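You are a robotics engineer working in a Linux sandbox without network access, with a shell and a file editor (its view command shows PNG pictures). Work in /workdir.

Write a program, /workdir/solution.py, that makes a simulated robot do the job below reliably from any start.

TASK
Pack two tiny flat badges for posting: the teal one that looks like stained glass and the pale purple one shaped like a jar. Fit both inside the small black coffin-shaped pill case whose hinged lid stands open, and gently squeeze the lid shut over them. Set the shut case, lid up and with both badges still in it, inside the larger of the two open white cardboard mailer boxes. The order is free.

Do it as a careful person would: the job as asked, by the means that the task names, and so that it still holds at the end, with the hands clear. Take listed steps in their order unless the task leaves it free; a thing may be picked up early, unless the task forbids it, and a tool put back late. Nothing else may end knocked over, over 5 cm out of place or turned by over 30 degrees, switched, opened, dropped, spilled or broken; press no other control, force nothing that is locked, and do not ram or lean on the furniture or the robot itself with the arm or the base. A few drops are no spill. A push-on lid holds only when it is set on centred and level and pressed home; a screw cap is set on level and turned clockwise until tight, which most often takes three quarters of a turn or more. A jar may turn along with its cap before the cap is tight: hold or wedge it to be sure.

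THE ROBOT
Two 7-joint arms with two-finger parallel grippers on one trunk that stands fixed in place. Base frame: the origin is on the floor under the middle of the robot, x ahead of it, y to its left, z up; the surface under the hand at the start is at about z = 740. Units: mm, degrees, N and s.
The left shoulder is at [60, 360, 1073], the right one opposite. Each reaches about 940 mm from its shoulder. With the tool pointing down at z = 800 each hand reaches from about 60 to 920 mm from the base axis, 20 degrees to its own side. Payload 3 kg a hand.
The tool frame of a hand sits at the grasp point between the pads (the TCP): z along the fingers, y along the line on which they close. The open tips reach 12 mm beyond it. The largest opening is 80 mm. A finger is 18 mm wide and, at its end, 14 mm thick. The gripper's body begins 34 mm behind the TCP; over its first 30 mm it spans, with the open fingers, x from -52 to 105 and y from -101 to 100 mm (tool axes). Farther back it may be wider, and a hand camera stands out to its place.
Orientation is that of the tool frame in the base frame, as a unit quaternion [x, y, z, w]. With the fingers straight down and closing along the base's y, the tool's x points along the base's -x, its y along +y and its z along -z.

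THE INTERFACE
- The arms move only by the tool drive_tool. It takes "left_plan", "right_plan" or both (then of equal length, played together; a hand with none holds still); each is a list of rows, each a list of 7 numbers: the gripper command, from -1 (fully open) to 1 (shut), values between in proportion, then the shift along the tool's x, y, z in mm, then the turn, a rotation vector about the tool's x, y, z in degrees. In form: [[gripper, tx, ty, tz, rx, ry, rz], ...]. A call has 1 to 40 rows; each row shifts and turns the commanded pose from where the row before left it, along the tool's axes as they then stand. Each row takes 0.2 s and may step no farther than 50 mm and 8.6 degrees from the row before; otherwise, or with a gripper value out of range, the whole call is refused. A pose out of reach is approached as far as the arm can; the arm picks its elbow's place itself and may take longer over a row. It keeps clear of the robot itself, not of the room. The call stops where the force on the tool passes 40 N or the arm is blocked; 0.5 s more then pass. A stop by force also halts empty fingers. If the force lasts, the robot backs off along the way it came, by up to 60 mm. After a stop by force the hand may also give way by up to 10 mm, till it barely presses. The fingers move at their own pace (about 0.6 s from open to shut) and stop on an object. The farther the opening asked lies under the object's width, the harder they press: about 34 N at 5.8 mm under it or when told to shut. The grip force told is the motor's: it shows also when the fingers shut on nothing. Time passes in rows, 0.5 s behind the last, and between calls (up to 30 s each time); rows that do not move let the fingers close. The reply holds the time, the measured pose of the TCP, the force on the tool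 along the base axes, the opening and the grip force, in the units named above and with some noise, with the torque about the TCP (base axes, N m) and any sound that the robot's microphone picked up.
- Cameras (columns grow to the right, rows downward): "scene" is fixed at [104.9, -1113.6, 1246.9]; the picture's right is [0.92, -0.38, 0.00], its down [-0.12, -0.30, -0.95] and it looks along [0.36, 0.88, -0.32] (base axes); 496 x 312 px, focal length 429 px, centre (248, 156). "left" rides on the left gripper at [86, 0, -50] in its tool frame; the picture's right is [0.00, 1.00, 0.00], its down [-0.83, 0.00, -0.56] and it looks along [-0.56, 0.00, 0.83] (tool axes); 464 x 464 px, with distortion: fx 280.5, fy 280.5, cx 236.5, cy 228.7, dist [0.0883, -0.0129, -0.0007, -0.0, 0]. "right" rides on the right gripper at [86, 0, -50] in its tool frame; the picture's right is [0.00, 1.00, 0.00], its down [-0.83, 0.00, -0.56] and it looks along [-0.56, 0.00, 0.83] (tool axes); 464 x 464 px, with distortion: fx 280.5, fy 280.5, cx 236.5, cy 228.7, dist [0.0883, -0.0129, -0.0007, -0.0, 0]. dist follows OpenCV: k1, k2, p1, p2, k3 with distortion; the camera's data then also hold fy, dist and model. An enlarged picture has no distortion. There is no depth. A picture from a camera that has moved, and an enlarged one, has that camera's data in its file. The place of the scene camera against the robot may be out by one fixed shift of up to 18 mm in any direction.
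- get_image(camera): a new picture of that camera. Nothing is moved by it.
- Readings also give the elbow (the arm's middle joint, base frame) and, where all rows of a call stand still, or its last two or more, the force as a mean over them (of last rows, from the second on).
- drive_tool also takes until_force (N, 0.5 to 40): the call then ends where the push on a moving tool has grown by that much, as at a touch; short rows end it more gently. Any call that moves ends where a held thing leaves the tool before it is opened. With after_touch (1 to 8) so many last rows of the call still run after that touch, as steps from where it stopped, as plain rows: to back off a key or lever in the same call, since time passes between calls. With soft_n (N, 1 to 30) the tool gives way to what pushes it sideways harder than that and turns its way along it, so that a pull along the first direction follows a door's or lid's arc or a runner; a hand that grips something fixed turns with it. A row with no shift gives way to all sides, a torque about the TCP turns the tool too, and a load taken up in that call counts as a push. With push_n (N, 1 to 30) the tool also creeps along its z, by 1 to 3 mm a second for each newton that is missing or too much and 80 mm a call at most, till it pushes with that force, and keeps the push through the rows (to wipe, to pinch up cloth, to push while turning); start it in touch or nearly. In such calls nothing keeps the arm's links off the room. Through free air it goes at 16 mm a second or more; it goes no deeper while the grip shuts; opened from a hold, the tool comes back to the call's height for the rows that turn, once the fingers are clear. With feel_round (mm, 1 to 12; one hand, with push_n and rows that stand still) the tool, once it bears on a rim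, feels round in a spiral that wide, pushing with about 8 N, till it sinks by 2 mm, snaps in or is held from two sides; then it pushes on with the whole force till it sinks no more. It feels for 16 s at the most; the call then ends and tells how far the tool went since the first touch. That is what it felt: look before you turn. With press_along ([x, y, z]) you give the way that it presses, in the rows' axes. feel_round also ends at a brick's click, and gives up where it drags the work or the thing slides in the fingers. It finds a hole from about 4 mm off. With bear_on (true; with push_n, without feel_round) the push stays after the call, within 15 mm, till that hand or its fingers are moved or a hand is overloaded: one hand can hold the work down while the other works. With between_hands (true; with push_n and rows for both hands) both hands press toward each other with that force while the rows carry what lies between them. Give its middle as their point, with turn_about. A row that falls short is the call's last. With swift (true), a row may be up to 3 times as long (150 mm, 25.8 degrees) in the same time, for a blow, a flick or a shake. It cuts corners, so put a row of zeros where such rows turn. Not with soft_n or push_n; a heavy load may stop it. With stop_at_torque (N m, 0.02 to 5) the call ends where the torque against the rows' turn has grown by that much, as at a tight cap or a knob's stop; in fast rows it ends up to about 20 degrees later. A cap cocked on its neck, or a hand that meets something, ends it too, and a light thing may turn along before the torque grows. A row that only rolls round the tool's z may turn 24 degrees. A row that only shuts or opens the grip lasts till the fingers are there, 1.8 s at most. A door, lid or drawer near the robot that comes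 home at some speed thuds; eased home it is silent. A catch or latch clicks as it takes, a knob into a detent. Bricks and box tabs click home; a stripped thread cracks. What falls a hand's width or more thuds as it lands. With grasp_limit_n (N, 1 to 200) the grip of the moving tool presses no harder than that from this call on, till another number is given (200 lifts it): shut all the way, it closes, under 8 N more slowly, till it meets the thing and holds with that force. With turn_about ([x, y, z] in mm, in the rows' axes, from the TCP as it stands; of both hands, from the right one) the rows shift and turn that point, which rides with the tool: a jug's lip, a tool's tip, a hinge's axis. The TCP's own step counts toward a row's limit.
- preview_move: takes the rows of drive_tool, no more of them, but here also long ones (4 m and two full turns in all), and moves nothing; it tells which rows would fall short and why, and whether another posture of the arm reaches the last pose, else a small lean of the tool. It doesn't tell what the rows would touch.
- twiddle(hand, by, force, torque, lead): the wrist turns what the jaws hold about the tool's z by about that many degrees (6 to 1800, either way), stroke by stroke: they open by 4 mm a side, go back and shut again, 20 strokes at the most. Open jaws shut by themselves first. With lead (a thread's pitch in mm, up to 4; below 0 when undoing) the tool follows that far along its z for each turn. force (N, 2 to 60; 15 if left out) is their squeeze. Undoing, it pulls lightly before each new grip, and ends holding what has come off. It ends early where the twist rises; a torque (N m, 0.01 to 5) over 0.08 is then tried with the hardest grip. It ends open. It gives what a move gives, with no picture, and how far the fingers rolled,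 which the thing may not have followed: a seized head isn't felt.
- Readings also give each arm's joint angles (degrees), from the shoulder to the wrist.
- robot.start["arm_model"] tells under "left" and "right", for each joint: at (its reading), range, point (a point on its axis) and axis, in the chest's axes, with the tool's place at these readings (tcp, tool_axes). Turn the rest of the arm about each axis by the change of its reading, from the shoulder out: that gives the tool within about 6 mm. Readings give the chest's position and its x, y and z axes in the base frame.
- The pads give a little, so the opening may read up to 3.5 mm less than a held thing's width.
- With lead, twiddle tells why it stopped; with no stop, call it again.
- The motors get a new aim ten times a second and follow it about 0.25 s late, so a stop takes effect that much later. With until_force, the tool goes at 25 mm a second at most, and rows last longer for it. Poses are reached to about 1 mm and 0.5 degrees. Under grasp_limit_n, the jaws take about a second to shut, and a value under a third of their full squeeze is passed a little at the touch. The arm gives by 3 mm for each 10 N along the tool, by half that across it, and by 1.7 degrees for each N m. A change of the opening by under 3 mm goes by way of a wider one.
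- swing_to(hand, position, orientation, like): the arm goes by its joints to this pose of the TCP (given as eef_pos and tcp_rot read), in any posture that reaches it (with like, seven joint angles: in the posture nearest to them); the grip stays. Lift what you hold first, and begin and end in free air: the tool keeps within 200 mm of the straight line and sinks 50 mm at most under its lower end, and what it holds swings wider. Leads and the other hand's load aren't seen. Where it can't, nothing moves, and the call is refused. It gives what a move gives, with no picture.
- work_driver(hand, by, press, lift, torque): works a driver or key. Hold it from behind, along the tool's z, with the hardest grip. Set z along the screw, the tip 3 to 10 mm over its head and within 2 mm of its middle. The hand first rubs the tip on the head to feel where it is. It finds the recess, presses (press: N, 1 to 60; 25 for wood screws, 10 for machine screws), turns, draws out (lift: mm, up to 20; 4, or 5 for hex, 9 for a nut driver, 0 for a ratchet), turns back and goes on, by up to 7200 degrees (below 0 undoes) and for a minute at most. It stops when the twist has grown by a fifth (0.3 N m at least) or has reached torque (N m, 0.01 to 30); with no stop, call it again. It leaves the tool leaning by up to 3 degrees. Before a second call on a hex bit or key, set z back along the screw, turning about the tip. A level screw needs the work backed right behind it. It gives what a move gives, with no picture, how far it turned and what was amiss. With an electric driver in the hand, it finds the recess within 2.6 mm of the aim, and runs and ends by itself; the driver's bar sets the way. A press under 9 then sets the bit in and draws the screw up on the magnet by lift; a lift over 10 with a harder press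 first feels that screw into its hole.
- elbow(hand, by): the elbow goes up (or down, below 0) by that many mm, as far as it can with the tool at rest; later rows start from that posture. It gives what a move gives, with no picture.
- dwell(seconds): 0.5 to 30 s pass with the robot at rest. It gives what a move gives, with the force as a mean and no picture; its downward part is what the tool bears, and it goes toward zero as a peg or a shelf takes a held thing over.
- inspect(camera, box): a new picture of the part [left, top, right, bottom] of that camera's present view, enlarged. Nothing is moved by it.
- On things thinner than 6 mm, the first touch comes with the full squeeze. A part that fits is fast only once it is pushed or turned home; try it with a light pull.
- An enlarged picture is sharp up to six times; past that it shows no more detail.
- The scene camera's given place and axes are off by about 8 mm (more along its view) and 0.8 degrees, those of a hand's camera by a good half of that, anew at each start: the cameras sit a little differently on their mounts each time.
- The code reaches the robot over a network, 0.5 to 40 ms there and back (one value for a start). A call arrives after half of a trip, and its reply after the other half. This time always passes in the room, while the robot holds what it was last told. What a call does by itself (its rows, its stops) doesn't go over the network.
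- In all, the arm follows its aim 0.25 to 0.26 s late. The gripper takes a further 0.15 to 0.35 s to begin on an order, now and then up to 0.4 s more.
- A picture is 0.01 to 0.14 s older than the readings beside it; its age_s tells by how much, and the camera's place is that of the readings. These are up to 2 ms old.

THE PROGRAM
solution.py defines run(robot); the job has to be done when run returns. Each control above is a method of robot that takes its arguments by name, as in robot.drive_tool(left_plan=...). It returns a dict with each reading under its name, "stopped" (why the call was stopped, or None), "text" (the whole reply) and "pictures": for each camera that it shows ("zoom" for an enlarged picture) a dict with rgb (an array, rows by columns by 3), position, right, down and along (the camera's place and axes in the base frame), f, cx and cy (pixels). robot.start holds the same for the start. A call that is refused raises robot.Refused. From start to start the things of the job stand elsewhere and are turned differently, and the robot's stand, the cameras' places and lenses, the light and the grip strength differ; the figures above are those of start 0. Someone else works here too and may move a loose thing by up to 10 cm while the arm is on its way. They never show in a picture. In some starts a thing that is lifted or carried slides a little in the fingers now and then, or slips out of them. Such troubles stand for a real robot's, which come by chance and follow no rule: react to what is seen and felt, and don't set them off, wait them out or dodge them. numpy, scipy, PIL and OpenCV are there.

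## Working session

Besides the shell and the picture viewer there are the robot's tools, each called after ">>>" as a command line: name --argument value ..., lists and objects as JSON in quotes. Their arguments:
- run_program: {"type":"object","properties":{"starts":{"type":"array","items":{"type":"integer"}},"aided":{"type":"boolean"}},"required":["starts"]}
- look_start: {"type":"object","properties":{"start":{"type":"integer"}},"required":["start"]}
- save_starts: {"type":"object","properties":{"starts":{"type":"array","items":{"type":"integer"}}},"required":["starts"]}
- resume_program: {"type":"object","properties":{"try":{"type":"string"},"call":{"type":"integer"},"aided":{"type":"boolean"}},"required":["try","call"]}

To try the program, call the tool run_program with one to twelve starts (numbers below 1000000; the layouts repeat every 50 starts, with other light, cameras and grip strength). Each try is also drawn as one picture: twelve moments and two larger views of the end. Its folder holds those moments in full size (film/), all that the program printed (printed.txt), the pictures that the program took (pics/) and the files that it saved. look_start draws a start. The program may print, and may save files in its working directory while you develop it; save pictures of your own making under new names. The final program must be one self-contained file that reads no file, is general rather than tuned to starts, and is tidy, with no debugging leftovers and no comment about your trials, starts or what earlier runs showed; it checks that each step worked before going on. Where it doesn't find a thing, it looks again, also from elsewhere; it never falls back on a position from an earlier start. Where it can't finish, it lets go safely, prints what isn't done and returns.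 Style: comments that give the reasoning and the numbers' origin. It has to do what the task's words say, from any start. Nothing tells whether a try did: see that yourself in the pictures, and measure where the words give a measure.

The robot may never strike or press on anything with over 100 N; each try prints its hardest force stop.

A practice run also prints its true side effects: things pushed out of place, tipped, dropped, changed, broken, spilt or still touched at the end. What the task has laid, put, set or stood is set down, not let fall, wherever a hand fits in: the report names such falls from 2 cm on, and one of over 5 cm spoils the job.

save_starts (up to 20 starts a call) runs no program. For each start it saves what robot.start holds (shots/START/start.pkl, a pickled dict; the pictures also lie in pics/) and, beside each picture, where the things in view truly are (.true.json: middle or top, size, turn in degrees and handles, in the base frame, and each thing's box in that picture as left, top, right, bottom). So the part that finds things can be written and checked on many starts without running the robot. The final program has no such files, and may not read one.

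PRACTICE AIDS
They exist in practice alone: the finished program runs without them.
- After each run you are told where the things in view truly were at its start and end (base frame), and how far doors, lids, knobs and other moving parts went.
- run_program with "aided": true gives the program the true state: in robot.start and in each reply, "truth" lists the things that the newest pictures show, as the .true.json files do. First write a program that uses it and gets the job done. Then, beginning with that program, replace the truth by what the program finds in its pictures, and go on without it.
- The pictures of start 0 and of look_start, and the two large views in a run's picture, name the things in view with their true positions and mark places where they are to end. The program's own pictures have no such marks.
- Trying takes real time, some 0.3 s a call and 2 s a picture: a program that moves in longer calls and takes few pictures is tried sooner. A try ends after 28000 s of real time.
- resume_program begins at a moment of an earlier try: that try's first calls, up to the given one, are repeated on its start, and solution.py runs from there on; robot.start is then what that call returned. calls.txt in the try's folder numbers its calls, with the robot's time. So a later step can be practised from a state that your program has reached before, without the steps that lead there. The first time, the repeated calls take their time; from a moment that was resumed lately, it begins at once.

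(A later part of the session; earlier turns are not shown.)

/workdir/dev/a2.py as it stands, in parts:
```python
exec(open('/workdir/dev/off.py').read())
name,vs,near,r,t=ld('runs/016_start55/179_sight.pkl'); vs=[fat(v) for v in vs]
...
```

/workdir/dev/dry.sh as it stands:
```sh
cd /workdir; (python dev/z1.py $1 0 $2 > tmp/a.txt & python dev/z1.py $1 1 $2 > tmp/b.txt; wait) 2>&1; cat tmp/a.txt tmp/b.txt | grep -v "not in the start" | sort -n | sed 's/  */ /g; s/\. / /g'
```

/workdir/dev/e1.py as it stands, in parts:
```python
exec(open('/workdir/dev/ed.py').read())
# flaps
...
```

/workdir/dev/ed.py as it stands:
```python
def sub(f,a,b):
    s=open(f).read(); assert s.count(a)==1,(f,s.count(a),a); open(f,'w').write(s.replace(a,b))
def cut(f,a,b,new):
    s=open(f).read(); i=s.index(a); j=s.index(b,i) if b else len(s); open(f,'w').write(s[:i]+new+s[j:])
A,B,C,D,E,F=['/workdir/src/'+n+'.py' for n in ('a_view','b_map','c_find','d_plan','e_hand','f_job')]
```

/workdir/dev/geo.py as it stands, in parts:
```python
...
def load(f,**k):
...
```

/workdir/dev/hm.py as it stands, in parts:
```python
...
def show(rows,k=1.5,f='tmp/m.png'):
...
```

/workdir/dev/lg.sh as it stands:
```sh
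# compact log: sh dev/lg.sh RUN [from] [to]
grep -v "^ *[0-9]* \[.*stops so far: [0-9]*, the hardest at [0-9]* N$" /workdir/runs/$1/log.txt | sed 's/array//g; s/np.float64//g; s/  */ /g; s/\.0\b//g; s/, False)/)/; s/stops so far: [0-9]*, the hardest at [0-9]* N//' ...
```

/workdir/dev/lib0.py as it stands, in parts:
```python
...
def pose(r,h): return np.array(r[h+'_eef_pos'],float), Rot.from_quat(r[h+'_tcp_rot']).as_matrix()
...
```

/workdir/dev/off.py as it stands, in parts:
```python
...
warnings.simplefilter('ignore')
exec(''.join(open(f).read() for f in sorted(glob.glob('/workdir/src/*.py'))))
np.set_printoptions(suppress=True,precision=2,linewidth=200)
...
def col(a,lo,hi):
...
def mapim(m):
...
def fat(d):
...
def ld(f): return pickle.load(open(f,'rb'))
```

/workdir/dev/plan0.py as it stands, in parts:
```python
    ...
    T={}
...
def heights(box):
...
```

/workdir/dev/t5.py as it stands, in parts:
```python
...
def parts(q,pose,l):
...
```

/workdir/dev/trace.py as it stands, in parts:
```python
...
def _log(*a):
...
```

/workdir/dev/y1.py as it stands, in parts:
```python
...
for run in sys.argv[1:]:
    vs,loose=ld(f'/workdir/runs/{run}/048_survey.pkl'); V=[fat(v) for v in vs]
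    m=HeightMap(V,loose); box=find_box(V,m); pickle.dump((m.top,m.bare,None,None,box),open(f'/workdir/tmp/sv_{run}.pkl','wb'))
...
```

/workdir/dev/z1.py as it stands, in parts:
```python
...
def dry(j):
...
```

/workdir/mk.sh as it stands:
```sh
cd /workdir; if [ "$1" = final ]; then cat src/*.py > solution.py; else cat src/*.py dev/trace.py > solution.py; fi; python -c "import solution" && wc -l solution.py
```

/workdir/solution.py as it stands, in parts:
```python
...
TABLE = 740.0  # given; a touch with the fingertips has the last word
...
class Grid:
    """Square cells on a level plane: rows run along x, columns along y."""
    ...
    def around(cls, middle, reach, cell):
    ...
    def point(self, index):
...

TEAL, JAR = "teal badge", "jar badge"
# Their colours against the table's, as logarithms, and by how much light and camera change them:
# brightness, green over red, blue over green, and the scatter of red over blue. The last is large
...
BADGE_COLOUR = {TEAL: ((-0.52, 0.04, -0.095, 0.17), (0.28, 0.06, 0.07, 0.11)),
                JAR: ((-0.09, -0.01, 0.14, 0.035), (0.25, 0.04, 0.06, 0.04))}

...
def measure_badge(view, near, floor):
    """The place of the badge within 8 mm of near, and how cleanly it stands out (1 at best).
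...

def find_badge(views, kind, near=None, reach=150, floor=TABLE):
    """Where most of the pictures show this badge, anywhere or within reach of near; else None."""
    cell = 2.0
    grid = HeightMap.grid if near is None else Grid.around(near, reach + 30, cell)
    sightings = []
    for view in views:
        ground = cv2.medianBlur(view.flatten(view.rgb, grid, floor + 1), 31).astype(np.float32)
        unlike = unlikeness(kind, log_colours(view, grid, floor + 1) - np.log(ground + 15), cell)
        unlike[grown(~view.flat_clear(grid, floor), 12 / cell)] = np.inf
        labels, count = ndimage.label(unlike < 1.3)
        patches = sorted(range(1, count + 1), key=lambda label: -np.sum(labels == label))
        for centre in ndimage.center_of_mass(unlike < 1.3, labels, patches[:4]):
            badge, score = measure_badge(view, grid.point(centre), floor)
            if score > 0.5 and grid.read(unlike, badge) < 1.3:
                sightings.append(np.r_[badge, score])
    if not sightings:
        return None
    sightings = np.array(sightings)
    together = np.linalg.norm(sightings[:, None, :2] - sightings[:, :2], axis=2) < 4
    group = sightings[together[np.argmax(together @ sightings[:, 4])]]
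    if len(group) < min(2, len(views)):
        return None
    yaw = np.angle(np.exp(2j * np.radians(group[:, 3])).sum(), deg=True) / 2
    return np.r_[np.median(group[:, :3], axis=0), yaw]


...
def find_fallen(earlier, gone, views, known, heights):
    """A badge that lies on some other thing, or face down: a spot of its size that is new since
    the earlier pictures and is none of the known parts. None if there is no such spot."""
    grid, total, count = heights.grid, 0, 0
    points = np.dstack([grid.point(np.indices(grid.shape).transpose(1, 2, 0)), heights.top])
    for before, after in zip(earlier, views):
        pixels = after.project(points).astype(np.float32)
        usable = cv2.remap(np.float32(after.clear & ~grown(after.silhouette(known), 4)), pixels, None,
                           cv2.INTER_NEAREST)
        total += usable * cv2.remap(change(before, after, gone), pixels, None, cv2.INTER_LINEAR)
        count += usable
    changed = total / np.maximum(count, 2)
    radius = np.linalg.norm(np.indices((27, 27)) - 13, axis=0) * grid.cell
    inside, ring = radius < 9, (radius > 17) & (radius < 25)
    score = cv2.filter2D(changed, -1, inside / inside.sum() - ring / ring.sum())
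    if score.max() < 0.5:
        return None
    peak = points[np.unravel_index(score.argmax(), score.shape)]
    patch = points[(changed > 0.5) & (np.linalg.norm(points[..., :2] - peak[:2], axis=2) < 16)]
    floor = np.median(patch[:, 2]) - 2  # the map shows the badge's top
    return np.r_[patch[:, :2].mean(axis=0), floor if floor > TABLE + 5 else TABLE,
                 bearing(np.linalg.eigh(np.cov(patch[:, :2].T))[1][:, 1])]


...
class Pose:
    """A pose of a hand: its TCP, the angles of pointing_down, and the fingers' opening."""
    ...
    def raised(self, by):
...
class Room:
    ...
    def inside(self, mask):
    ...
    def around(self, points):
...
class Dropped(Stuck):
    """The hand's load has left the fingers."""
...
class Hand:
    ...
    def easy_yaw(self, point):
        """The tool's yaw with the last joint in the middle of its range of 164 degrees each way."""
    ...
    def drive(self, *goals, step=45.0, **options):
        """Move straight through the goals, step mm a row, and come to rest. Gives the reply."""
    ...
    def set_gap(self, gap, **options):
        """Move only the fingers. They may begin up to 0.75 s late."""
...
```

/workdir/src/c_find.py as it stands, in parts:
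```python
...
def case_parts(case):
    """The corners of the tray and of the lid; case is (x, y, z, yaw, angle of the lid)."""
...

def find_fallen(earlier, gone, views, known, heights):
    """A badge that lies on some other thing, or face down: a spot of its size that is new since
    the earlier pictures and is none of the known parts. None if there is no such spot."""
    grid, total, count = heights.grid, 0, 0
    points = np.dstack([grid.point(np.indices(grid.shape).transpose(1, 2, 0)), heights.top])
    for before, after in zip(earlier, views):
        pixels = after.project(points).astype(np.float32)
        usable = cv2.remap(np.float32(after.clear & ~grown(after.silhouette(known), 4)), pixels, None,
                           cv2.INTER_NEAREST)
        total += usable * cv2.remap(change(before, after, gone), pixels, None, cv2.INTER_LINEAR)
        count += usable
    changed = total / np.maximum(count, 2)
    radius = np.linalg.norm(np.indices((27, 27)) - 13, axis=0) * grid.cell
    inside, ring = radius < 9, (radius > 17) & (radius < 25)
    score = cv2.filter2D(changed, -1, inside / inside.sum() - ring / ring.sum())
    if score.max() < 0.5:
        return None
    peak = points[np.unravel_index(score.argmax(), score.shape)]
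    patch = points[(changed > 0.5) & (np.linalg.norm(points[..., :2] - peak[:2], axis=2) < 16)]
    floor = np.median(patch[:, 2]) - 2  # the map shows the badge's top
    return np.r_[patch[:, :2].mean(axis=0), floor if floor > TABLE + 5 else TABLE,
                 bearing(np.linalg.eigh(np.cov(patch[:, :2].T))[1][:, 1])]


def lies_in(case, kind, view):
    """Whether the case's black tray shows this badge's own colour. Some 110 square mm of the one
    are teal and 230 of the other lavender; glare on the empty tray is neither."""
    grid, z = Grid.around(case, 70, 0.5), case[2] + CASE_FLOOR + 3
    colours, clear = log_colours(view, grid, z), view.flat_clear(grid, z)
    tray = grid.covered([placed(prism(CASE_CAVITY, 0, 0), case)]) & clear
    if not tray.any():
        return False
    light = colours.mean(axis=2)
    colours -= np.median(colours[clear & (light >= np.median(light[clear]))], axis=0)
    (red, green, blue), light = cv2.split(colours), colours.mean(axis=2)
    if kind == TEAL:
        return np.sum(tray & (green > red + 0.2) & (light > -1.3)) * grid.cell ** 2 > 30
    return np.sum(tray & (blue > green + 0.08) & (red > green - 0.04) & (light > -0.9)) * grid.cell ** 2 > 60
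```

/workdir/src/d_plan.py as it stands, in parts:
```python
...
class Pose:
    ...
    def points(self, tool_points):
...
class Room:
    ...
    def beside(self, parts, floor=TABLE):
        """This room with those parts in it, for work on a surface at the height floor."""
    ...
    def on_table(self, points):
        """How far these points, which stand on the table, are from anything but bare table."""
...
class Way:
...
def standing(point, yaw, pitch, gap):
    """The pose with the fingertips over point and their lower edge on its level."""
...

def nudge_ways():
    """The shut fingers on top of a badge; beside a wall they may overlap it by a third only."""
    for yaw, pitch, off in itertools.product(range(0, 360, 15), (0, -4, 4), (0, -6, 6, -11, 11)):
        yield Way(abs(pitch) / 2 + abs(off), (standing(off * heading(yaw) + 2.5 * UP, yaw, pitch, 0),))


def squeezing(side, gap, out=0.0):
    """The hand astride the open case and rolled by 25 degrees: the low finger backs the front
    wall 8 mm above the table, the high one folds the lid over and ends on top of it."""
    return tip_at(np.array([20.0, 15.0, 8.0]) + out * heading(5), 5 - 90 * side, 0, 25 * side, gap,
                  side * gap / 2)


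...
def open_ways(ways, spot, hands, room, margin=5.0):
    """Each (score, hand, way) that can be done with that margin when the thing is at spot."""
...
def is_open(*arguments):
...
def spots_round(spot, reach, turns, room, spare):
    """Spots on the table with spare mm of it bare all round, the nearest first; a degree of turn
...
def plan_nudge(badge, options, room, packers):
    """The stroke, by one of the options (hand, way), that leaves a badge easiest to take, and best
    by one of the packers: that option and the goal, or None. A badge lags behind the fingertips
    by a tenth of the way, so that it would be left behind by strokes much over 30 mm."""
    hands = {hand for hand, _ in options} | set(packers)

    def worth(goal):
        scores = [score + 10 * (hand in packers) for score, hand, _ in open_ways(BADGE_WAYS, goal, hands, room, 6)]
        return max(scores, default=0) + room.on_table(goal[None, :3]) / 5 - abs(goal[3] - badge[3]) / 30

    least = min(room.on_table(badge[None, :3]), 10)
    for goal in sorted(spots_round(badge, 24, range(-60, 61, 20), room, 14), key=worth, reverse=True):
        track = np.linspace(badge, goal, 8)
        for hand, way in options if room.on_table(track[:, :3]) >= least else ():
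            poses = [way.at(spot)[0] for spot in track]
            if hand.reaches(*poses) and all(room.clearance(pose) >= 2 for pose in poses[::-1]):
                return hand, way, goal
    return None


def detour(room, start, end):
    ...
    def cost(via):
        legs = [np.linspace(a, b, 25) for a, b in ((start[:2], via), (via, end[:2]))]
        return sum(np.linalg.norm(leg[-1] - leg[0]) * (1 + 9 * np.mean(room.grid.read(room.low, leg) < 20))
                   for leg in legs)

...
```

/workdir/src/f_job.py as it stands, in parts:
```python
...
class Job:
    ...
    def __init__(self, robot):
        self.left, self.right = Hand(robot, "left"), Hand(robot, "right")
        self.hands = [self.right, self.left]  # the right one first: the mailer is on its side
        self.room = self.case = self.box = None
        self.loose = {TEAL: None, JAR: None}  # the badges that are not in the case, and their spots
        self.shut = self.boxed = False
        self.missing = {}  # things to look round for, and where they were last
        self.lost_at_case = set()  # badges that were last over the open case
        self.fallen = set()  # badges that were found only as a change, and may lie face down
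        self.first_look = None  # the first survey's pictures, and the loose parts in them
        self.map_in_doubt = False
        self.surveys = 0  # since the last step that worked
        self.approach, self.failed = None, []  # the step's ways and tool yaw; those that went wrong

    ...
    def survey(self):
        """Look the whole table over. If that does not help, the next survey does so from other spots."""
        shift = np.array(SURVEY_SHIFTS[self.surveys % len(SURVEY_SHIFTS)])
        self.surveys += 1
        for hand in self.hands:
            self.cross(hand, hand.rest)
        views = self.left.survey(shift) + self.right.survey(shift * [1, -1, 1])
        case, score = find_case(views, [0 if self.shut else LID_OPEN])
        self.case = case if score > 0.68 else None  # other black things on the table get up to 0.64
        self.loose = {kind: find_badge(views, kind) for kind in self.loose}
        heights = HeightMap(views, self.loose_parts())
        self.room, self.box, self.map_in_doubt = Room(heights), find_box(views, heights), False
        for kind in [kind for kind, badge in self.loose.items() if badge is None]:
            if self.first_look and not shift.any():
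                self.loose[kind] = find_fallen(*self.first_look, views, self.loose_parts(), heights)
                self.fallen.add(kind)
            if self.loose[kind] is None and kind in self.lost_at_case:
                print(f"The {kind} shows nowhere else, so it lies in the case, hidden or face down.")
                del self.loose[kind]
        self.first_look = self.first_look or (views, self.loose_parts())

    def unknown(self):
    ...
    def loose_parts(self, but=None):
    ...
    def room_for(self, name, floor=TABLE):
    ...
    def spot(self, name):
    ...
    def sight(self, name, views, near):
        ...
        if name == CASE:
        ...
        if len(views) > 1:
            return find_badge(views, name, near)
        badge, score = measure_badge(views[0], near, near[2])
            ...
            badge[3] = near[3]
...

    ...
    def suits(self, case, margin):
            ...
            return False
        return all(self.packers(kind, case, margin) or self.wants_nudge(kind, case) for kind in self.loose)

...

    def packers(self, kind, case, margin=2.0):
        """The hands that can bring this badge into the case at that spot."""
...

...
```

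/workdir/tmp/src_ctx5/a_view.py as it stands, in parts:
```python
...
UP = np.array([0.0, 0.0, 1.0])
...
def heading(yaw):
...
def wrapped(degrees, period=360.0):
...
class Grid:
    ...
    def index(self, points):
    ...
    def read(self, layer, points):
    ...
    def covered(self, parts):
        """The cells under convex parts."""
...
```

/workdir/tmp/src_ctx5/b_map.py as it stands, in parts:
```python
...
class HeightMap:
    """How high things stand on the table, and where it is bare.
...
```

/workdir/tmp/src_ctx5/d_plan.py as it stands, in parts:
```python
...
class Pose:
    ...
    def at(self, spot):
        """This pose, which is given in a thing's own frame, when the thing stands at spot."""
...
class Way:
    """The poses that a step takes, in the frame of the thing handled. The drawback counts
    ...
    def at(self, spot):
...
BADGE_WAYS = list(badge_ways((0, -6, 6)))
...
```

```bash
cd /workdir && cat > /tmp/p3.py <<'E'
exec(open('/workdir/dev/ed.py').read())
cut(F,'''        return all(self.packers(kind, case, margin) or self.wants_nudge''','''    def packers(''','''        return all(self.packers(kind, case, margin) or self.cornered(kind, case) for kind in self.loose)

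    def cornered(self, kind, case):
        """Whether a badge cannot be gripped wherever the case is, and the case at that spot
        does not hinder nudging it."""
        badge = self.loose[kind]
        if badge is None or is_open(BADGE_WAYS, badge, self.hands, self.room.beside([], badge[2]), 4):
            return False
        return (is_open(NUDGE_WAYS, badge, self.hands, self.room.beside(case_parts(case)), 4)
                or not is_open(NUDGE_WAYS, badge, self.hands, self.room, 4))

''')
E
python /tmp/p3.py; time timeout 400 sh dev/dry.sh corner | grep -v "^[0-9] \|^1[0-2] " | cut -c1-230
```

```text
13 FAIL [746 106 -20.] 5s hook72 cage24 NUDGER25/-40 pickR12 layR21 !no nudge@669,17 d16 survey !no nudge@669,17 d16 survey
14 ok [689 85 129.] 0s hook25 pickR4 layR22 pickR16 layR22 sqR36 liftR13
15 ok [661 122 123.] 4s NUDGER18/0 pickR16 layR29 NUDGEL34/20 pickR20 layR29 sqR28 liftR19
16 ok [556 71 86.] 2s hook43 pickR99 layR11 NUDGER34/-40 pickR18 layR11 sqR43 liftR39
17 ok [720 150 -7.] 2s hook51 hook25 pickR40 layR15 NUDGER34/0 pickR17 layR15 sqL11 liftR16
18 ok [589 94 -10.] 2s cage40 pickR6 layR29 NUDGER34/-40 pickR14 layR29 sqL15 liftR37
19 ok [ 608 137 -165.] 1s cage16 pickR22 layR20 NUDGEL24/60 pickR15 layR20 sqR18 liftR17
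20 ok [630 86 4.] 0s hook36 cage11 pickR14 layR21 pickR6 layR21 sqL21 liftR34
21 FAIL [545 153 -26.] 58s cage24 NUDGER25/-20 cage16 NUDGER18/0 NUDGER0/0 NUDGER0/0 NUDGER0/0 NUDGER0/0 NUDGER8/0 NUDGER0/0 NUDGER0/0 NUDGER0/0 NUDGER0/0 NUDGER0/0 NUDGER8/0 NUDGER8/0 NUDGER0/0 NUDGER8/0 NUDGER0/0 NUDGER0/0 NUDGE
22 ok [ 567 90 -118.] 2s hook29 cage25 pickR49 layR22 NUDGER29/-40 pickR13 layR22 sqR12 liftR16
23 ok [637 132 73.] 0s cage11 pickR99 layR16 sqL15 liftR33
24 ok [607 124 69.] 2s cage18 pickR18 layR18 NUDGER25/20 pickR10 layR18 sqL11 liftR38
25 ok [607 129 122.] 2s pickR82 layR10 NUDGER25/-40 pickR17 layR10 sqR45 liftR8
26 FAIL [ 637 112 -183.] 2s cage18 pickR8 layR18 !no nudge@627,15 d16 survey !no nudge@627,15 d16 survey
27 ok [607 193 -62.] 2s hook34 cage32 pickR53 layR19 NUDGEL24/60 pickR19 layR19 sqR14 liftR28
28 ok [ 566 131 -173.] 2s cage8 pickR5 layR37 NUDGEL24/-40 pickR14 layR37 sqR20 liftR14
29 ok [ 612 113 -110.] 0s hook29 pickR9 layR18 pickR27 layR18 sqR18 liftR14
30 ok [ 606 107 -132.] 2s cage16 pickR44 layR15 NUDGER34/0 pickR10 layR15 sqR18 liftR20
31 FAIL [691 169 -18.] 2s hook72 cage16 pickR12 layR22 !no nudge@613,63 d14 survey !no nudge@613,63 d14 survey
32 ok [553 74 154.] 3s cage18 NUDGER29/-60 cage16 pickR16 layR16 NUDGER34/20 pickR14 layR16 sqR22 liftR40
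33 ok [656 173 -47.] 3s cage29 pickR17 layR27 NUDGER34/0 pickR14 layR27 sqL22 liftR21
34 ok [655 47 -13.] 0s hook40 cage16 pickR4 layR15 pickR4 layR15 sqL17 liftR30
35 ok [671 107 -39.] 2s cage18 pickR86 layR23 NUDGER34/-40 pickR16 layR23 sqL16 liftR23
36 ok [675 152 -19.] 0s hook51 cage32 pickR16 layR30 pickR79 layR30 sqL16 liftR17
37 ok [ 557 48 -103.] 2s hook36 cage16 pickR99 layR35 NUDGER25/-20 pickR12 layR35 sqR18 liftR18
38 ok [ 631 147 -111.] 1s pickR8 layR29 NUDGER34/20 pickR8 layR29 sqR24 liftR33
39 FAIL [657 68 99.] 5s NUDGER34/-20 pickR20 layR23 !no nudge@683,-27 d22 survey !no nudge@683,-27 d22 survey
real	1m35.282s
user	2m11.958s
sys	0m0.187s
```

```bash
cd /workdir && cat > dev/a3.py <<'E'
src=open('/workdir/dev/z1.py').read()
exec(src.split("if __name__")[0])
body=src.split("  for s in range(part,40,2):\n")[1].split("    t=time.time()")[0]
import textwrap
ims=[]; mode=sys.argv[1]; seed=int(sys.argv[2])
for s in map(int,sys.argv[3:]):
    exec(textwrap.dedent(body))
    dry.__globals__['range']=lambda *a:__builtins__.range(*a) if a!=(22,) else __builtins__.range(8)
    dry(j); print(j.log,j.case,j.loose)
    im=mapim(m)[::-1,::-1].copy(); im[m.grid.covered(case_parts(case))]=(120,60,120); im[m.grid.covered(j.loose_parts())]=(255,255,255)
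    for k,b in j.loose.items(): print(k,[(round(sc),h.name,round(w.poses[0].yaw+b[3])) for sc,h,w in open_ways(NUDGE_WAYS,b,j.hands,j.room_for(k),2) if w.drawback==0])
    ims.append(im[::-1,::-1][60:350,20:360])
show([ims],1.5)
E
python dev/a3.py corner 0 21 26 31
```

```text
['cage24', 'NUDGER25/-20', 'cage16', 'NUDGER18/0', 'NUDGER0/0', 'NUDGER0/0', 'NUDGER0/0', 'NUDGER0/0'] [590.64 152.03 740.   -29.49 115.  ] {'teal badge': array([529.38, 198.17, 740.  , 104.08]), 'jar badge': array([641.  ,  63.  , 740.  ,  35.49])}
teal badge [(6, 'right', 164), (6, 'left', 164), (8, 'right', 179), (8, 'left', 179), (6, 'right', 344), (6, 'left', 344), (8, 'right', 359), (8, 'left', 359)]
jar badge []
['cage18', 'pickR8', 'layR18', '!no nudge@627,15 d16', 'survey', '!no nudge@627,15 d16', 'survey'] [ 630.42  130.72  740.   -182.04  115.  ] {'teal badge': array([627.  ,  15.  , 740.  ,  31.65])}
teal badge []
['hook72', 'cage16', 'pickR12', 'layR22', '!no nudge@613,63 d14', 'survey', '!no nudge@613,63 d14', 'survey'] [612.28 167.31 740.     7.18 115.  ] {'teal badge': array([613.  ,  63.  , 740.  ,  54.39])}
teal badge []
```

View /workdir/tmp/m.png

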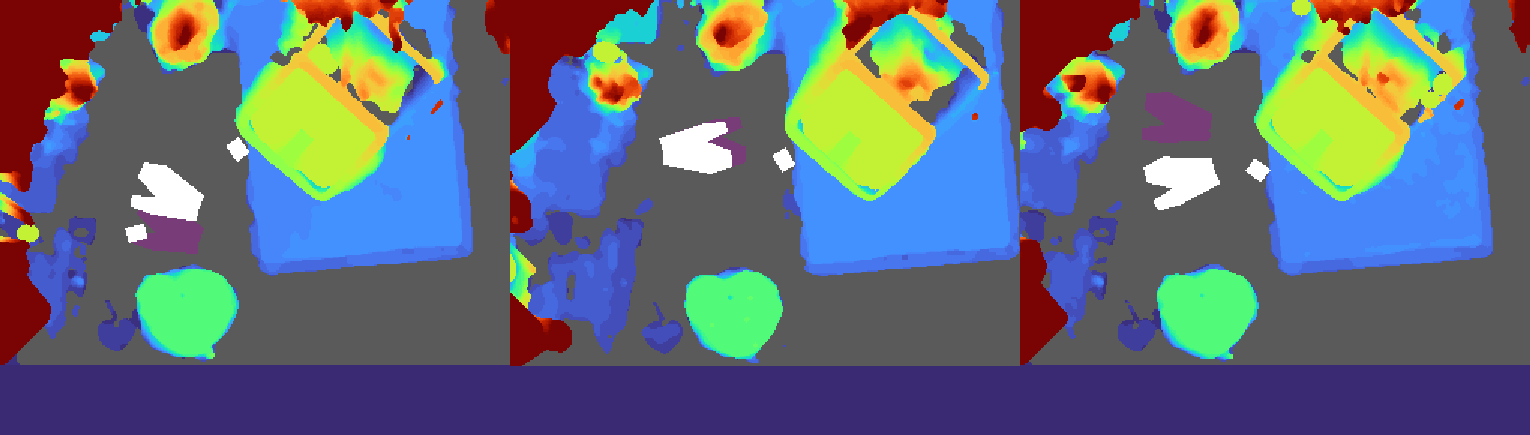

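```bash
cd /workdir && cat > /tmp/p3.py <<'E'
exec(open('/workdir/dev/ed.py').read())
cut(D,'''def nudge_ways():''','''def squeezing(''','''def nudge_ways():
    """The shut fingers on top of a badge. Held flat, they may overlap it by a third only;
    leaning far, to get under an overhang, they must have their lower edge on it."""
    stands = [*itertools.product((0, -4, 4), (0, -6, 6, -11, 11)), *itertools.product((-15, -28), (8, 2))]
    for yaw, (pitch, off) in itertools.product(range(0, 360, 15), stands):
        yield Way(abs(pitch) / 2 + abs(off), (standing(off * heading(yaw) + 2.5 * UP, yaw, pitch, 0),))


''')
cut(D,'''    def worth(goal):''','''    least = min(''','''    def worth(goal):
        scores = [score + 10 * (hand in packers) for score, hand, _ in open_ways(BADGE_WAYS, goal, hands, room, 6)]
        # Where one stroke is not enough, it should gain room and turn the badge square to the hand.
        askew = min(abs(wrapped(way.at(badge)[0].yaw - goal[3], 180)) for _, way in options)
        return (max(scores, default=0) + room.on_table(goal[None, :3]) / 5 - askew / 10
                - abs(goal[3] - badge[3]) / 30)

''')
sub(D,'''    for goal in sorted(spots_round(badge, 24, range(-60, 61, 20), room, 14), key=worth, reverse=True):
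        track = np.linspace(badge, goal, 8)
        for hand, way in options if room.on_table(track[:, :3]) >= least else ():
''','''    goals = spots_round(badge, 24, (0, -12, 12, -25, 25, -40, 40, -60, 60), room, 14) if options else ()
    for goal in sorted(goals, key=worth, reverse=True):
        track = np.linspace(badge, goal, 8)
        for hand, way in options if room.on_table(track[:, :3]) >= least and np.any(goal != badge) else ():
''')
sub(D,"room.grid.read(room.low, leg) < 20","room.grid.read(room.low, leg) < 30")
E
python /tmp/p3.py; time timeout 500 sh dev/dry.sh corner | grep "FAIL\|NUDGE.*NUDGE.*NUDGE\|^13 \|^21 \|^26 \|^31 \|^39 " | cut -c1-230
```

```text
13 ok [746 106 -20.] 8s hook72 cage24 NUDGER25/-40 pickR12 layR21 NUDGER18/25 NUDGER16/12 cage16 pickL8 layL29 sqL25 liftR26
21 FAIL [545 153 -26.] 14s cage24 NUDGER8/0 NUDGER16/12 cage16 NUDGER0/25 cage25 pickR4 layR39 !no nudge@641,63 d14 survey !no nudge@641,63 d14 survey
26 FAIL [ 637 112 -183.] 1s cage18 pickR8 layR18 !no nudge@627,15 d16 survey !no nudge@627,15 d16 survey
31 FAIL [691 169 -18.] 1s hook72 cage16 pickR12 layR22 !no nudge@613,63 d14 survey !no nudge@613,63 d14 survey
39 ok [657 68 99.] 11s NUDGER34/-25 pickR22 layR23 NUDGEL24/0 NUDGER18/0 cage32 pickR4 layR15 sqR25 liftR21
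real	1m10.053s
user	1m54.580s
sys	0m0.285s
```

```bash
cd /workdir && ls runs/014_start5/*survey.pkl runs/015*/*survey.pkl | tr '\n' ' '; grep -n "fallen" runs/01*/log.txt | head -20; cat > dev/a4.py <<'E'
src=''.join(open(f).read() for f in sorted(glob.glob('/workdir/src/*.py'))) if 0 else None
exec(open('/workdir/dev/off.py').read())
import inspect
s=open('/workdir/src/c_find.py').read(); s=s[s.index('def find_fallen'):s.index('def lies_in')].replace("    if score.max() < 0.5:","    print('score',score.max(),points[np.unravel_index(score.argmax(), score.shape)]); DBG.append(changed)\n    if score.max() < 0.5:"); DBG=[]; exec(s)
for a in sys.argv[1:]:
    run,n=a.split('/')
    v0,l0=ld(f'runs/{run}/048_survey.pkl'); v1,l1=ld(f'runs/{run}/{n}_survey.pkl'); top,bare=ld(f'runs/{run}/{n}_map.pkl')
    m=HeightMap.__new__(HeightMap); m.top,m.bare=top,bare
    print(a,find_fallen([fat(v) for v in v0],l0,[fat(v) for v in v1],l1,m))
show([[col(d,0,1)[::-1,::-1] for d in DBG]],1)
E
python dev/a4.py 016_start55/227 016_start55/340
```

```text
runs/015_start53/048_survey.pkl runs/015_start53/120_survey.pkl runs/015_start53/168_survey.pkl runs/015_start53/216_survey.pkl runs/015_start53/264_survey.pkl runs/015_start55/048_survey.pkl runs/015_start55/119_survey.pkl runs/015_start55/167_survey.pkl runs/015_start55/215_survey.pkl runs/015_start58/048_survey.pkl runs/015_start58/121_survey.pkl runs/015_start58/169_survey.pkl runs/015_start58/217_survey.pkl runs/015_start59/048_survey.pkl runs/015_start59/140_survey.pkl runs/015_start59/188_survey.pkl runs/015_start59/236_survey.pkl runs/015_start59/284_survey.pkl runs/015_start72/048_survey.pkl runs/015_start72/133_survey.pkl runs/015_start72/181_survey.pkl runs/015_start72/229_survey.pkl runs/015_start72/277_survey.pkl runs/015_start83/048_survey.pkl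 runs/015_start83/116_survey.pkl runs/015_start83/164_survey.pkl runs/015_start83/212_survey.pkl runs/015_start85/048_survey.pkl runs/015_start85/120_survey.pkl runs/015_start85/168_survey.pkl runs/015_start85/216_survey.pkl runs/015_start85/264_survey.pkl runs/015_start86/048_survey.pkl runs/015_start86/297_survey.pkl runs/015_start86/345_survey.pkl runs/015_start86/393_survey.pkl runs/015_start86/441_survey.pkl runs/014_start5/log.txt:37:   fallen [ 541.6   77.5  740.  -136.9]
runs/014_start5/log.txt:46:   fallen [ 541.7   77.4  740.  -137. ]
runs/014_start5/log.txt:55:   fallen [543.   79.6 740.   45.2]
runs/014_start5/log.txt:64:   fallen [543.6  79.3 740.   46.8]
runs/014_start5/log.txt:73:   fallen [ 539.3   75.7  740.  -139.1]
runs/014_start5/log.txt:82:   fallen [556.8 100.6 740.   65.7]
runs/014_start5/log.txt:91:   fallen [ 541.4   77.3  740.  -137.7]
runs/014_start5/log.txt:100:   fallen [ 541.    77.7  740.  -138.4]
runs/014_start5/log.txt:109:   fallen [ 541.6   77.3  740.  -138.6]
runs/014_start5/log.txt:118:   fallen [ 541.3   77.2  740.  -140.3]
runs/014_start5/log.txt:127:   fallen [ 541.3   77.5  740.  -138.6]
runs/014_start5/log.txt:136:   fallen [ 541.6   77.3  740.  -138.3]
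runs/014_start5/log.txt:145:   fallen [ 543.1   79.6  740.  -135.6]
runs/014_start5/log.txt:154:   fallen [ 541.3   77.7  740.  -138. ]
runs/016_start55/log.txt:76:   fallen [552.7 100.2 740.   50.1]
runs/016_start55/log.txt:92:   fallen [552.8 100.3 740.   53.9]
score 0.41945934 [549.  95. 740.]
016_start55/227 None
score 0.5432304 [679. 263. 837.]
016_start55/340 [676.96 261.86 832.    72.34]ls: cannot access 'runs/014_start5/*survey.pkl': No such file or directory
```

```bash
cd /workdir && sh dev/lg.sh 014_start5 25 45; ls runs/014_start5/ | tr '\n' ' '; ls runs/014_start5/pics | head -70 | tr '\n' ' '
```

```text
 93 sight jar badge [398.1 -30.9 740. 51.1] ([398, -30, 741], -137, 0)
 97 [396.5, -29.9, 752.4] 38.3 stopped in row 13 (rig..touch
 grip [396.6 -29.7 752.4] 19.4
#101 lay_badge right
 way right 180 0 0 26 24
 104 sight pill case [513.8 100.2 740. 329.5 115. ] 0.53 ([515, 99, 748], -26, 0, 115)
 slid 1.5
 107 [515.9, 104.2, 765.3] 6.3 stopped in row 6 (right hand): the held thing left the tool; the commanded pose is now the measured one
 !! the jar badge slipped out of the fingers
#107 look_round jar badge
 118 sight jar badge None ([521, 105, 747], -56, 0)
#118 survey
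 fallen [ 541.6 77.5 740. -136.9]
 [513.2 99. 740. 327.4 115. ] {'jar badge': ([ 541.6, 77.5, 740. , -136.9])} [ 700.2 -161.4 761.9 47.6]
#166 pick_badge jar badge
 way right 90 6 0 38 6
 170 [544.7, 78.3, 753] 38.1 stopped in row 9 (righ..touch
 !! the fingers shut to 0 mm, which is not the jar badge
#172 look_round jar badge
 183 sight jar badge None ([521, 105, 747], -56, 0)
#183 survey
048_map.pkl 051_sight.pkl 061_sight.pkl 066_sight.pkl 077_sight.pkl 079_slid.pkl 085_sight.pkl 090_sight.pkl 093_sight.pkl 1011_map.pkl 104_sight.pkl 106_slid.pkl 118_sight.pkl 166_map.pkl 183_sight.pkl 231_map.pkl 248_sight.pkl 296_map.pkl 313_sight.pkl 361_map.pkl 378_sight.pkl 426_map.pkl 443_sight.pkl 491_map.pkl 508_sight.pkl 556_map.pkl 573_sight.pkl 621_map.pkl 638_sight.pkl 686_map.pkl 703_sight.pkl 751_map.pkl 768_sight.pkl 816_map.pkl 833_sight.pkl 881_map.pkl 898_sight.pkl 946_map.pkl 963_sight.pkl calls.txt film.png log.txt moves.txt printed.txt solution.py ls: cannot access 'runs/014_start5/pics': No such file or directory
```

View /workdir/tmp/m.png

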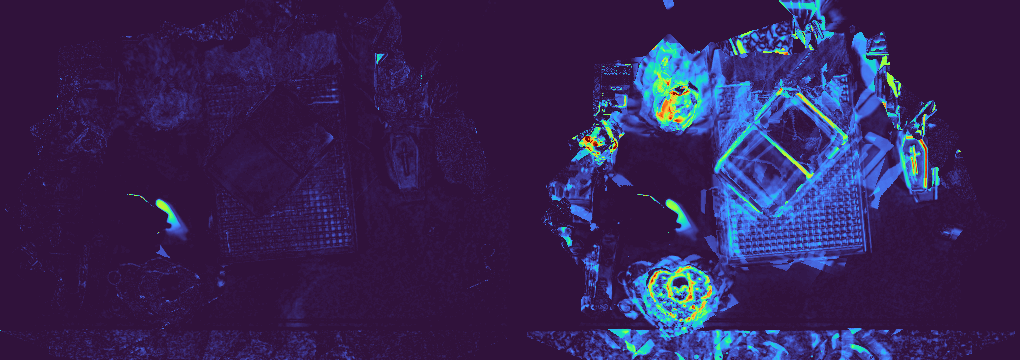

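```bash
cd /workdir && cat > /tmp/p4.py <<'E'
exec(open('/workdir/dev/ed.py').read())
sub(C,'''TEAL, JAR = "teal badge", "jar badge"
''','''TEAL, JAR, BACK = "teal badge", "jar badge", "plain dark back of either"
''')
sub(C,'''(0.25, 0.04, 0.06, 0.04))}''','''(0.25, 0.04, 0.06, 0.04)),
                BACK: ((-1.1, 0.0, 0.0, 0.03), (0.45, 0.1, 0.1, 0.08))}''')
sub(C,'''def find_badge(views, kind, near=None, reach=150, floor=TABLE):
    """Where most of the pictures show this badge, anywhere or within reach of near; else None."""
    cell = 2.0
    grid = HeightMap.grid if near is None else Grid.around(near, reach + 30, cell)
''','''def find_badge(views, kind, near=None, possible=lambda spot: True):
    """Where most of the pictures show this badge on the table, anywhere or within 150 mm of near;
    else None."""
    cell, floor = 2.0, TABLE
    grid = HeightMap.grid if near is None else Grid.around(near, 180, cell)
''')
sub(C,'''        for centre in ndimage.center_of_mass(unlike < 1.3, labels, patches[:4]):
            badge, score = measure_badge(view, grid.point(centre), floor)
''','''        centres = map(grid.point, ndimage.center_of_mass(unlike < 1.3, labels, patches))
        for centre in itertools.islice(filter(possible, centres), 4):
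            badge, score = measure_badge(view, centre, floor)
''')
sub(C,'''    """A badge that lies on some other thing, or face down: a spot of its size that is new since
    the earlier pictures and is none of the known parts. None if there is no such spot."""''',
'''    """A badge that lies on some low thing: a spot of its size that is new since the earlier
    pictures and is none of the known parts. None if there is no such spot."""''')
sub(C,'''    score = cv2.filter2D(changed, -1, inside / inside.sum() - ring / ring.sum())
    if score.max() < 0.5:''','''    score = cv2.filter2D(changed, -1, inside / inside.sum() - ring / ring.sum())
    score *= ~heights.bare & (heights.top < TABLE + 60)
    if score.max() < 0.4:''')
sub(F,'''        self.fallen = set()  # badges that were found only as a change, and may lie face down
        self.first_look = None  # the first survey's pictures, and the loose parts in them
''','''        self.fallen = set()  # badges that may lie face down
        self.first_look = None  # the first survey's pictures, and the loose parts in them
        self.first_room = None
''')
sub(F,'''        self.loose = {kind: find_badge(views, kind) for kind in self.loose}
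''','''        for kind in self.loose:
            self.loose[kind] = self.seek_badge(kind, views)
''')
sub(F,'''        self.first_look = self.first_look or (views, self.loose_parts())
''','''        if self.first_look is None:
            self.first_look, self.first_room = (views, self.loose_parts()), self.room

    def seek_badge(self, kind, views, near=None):
        """A badge by its print, or else by its back: a dark spot where the table was bare at first."""
        badge = find_badge(views, kind, near)
        if badge is None and self.first_room:
            room = self.first_room.beside(self.loose_parts(but=kind))
            badge = find_badge(views, BACK, near, lambda spot: room.on_table(np.r_[spot, TABLE][None]) > 3)
            self.fallen.add(kind)
        return badge
''')
sub(F,'''                self.fallen.add(kind)
            if self.loose[kind] is None and kind in''','''            if self.loose[kind] is None and kind in''')
sub(F,"            return find_badge(views, name, near)","            return self.seek_badge(name, views, near)")
E
python /tmp/p4.py; cat > dev/sab.py <<'E'


# ======== development: drop things on purpose to test the recovery (not part of the program)
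def _sab(n):
    f=getattr(Job,n)
    def g(j,hand):
        for s in SAB:
            if s[0]==hand.load.name:
                SAB.remove(s); _log('#### drop',s)
                p=Pose(np.array([j.box[0]+s[1],j.box[1]+s[2],s[3]]),hand.easy_yaw(j.box[:3])+s[4])
                j.go(hand,p)
                if s[5]: hand.drive(replace(p,pitch=s[5]))
                load,hand.load=hand.load,None; w=hand.pose.tcp
                hand.set_gap(70); hand.drive(hand.aim.raised(40)); hand.drive(p.raised(40))
                raise Dropped(load,w)
        return f(j,hand)
    setattr(Job,n,g)
_sab('lay_badge'); _sab('stow_case')
E
cat > mks.sh <<'E'
cd /workdir; cat src/*.py dev/trace.py dev/sab.py > solution.py; echo "SAB=$1" >> solution.py; python -c "import solution"
E
sh mk.sh
```

```text
1772 solution.py
```

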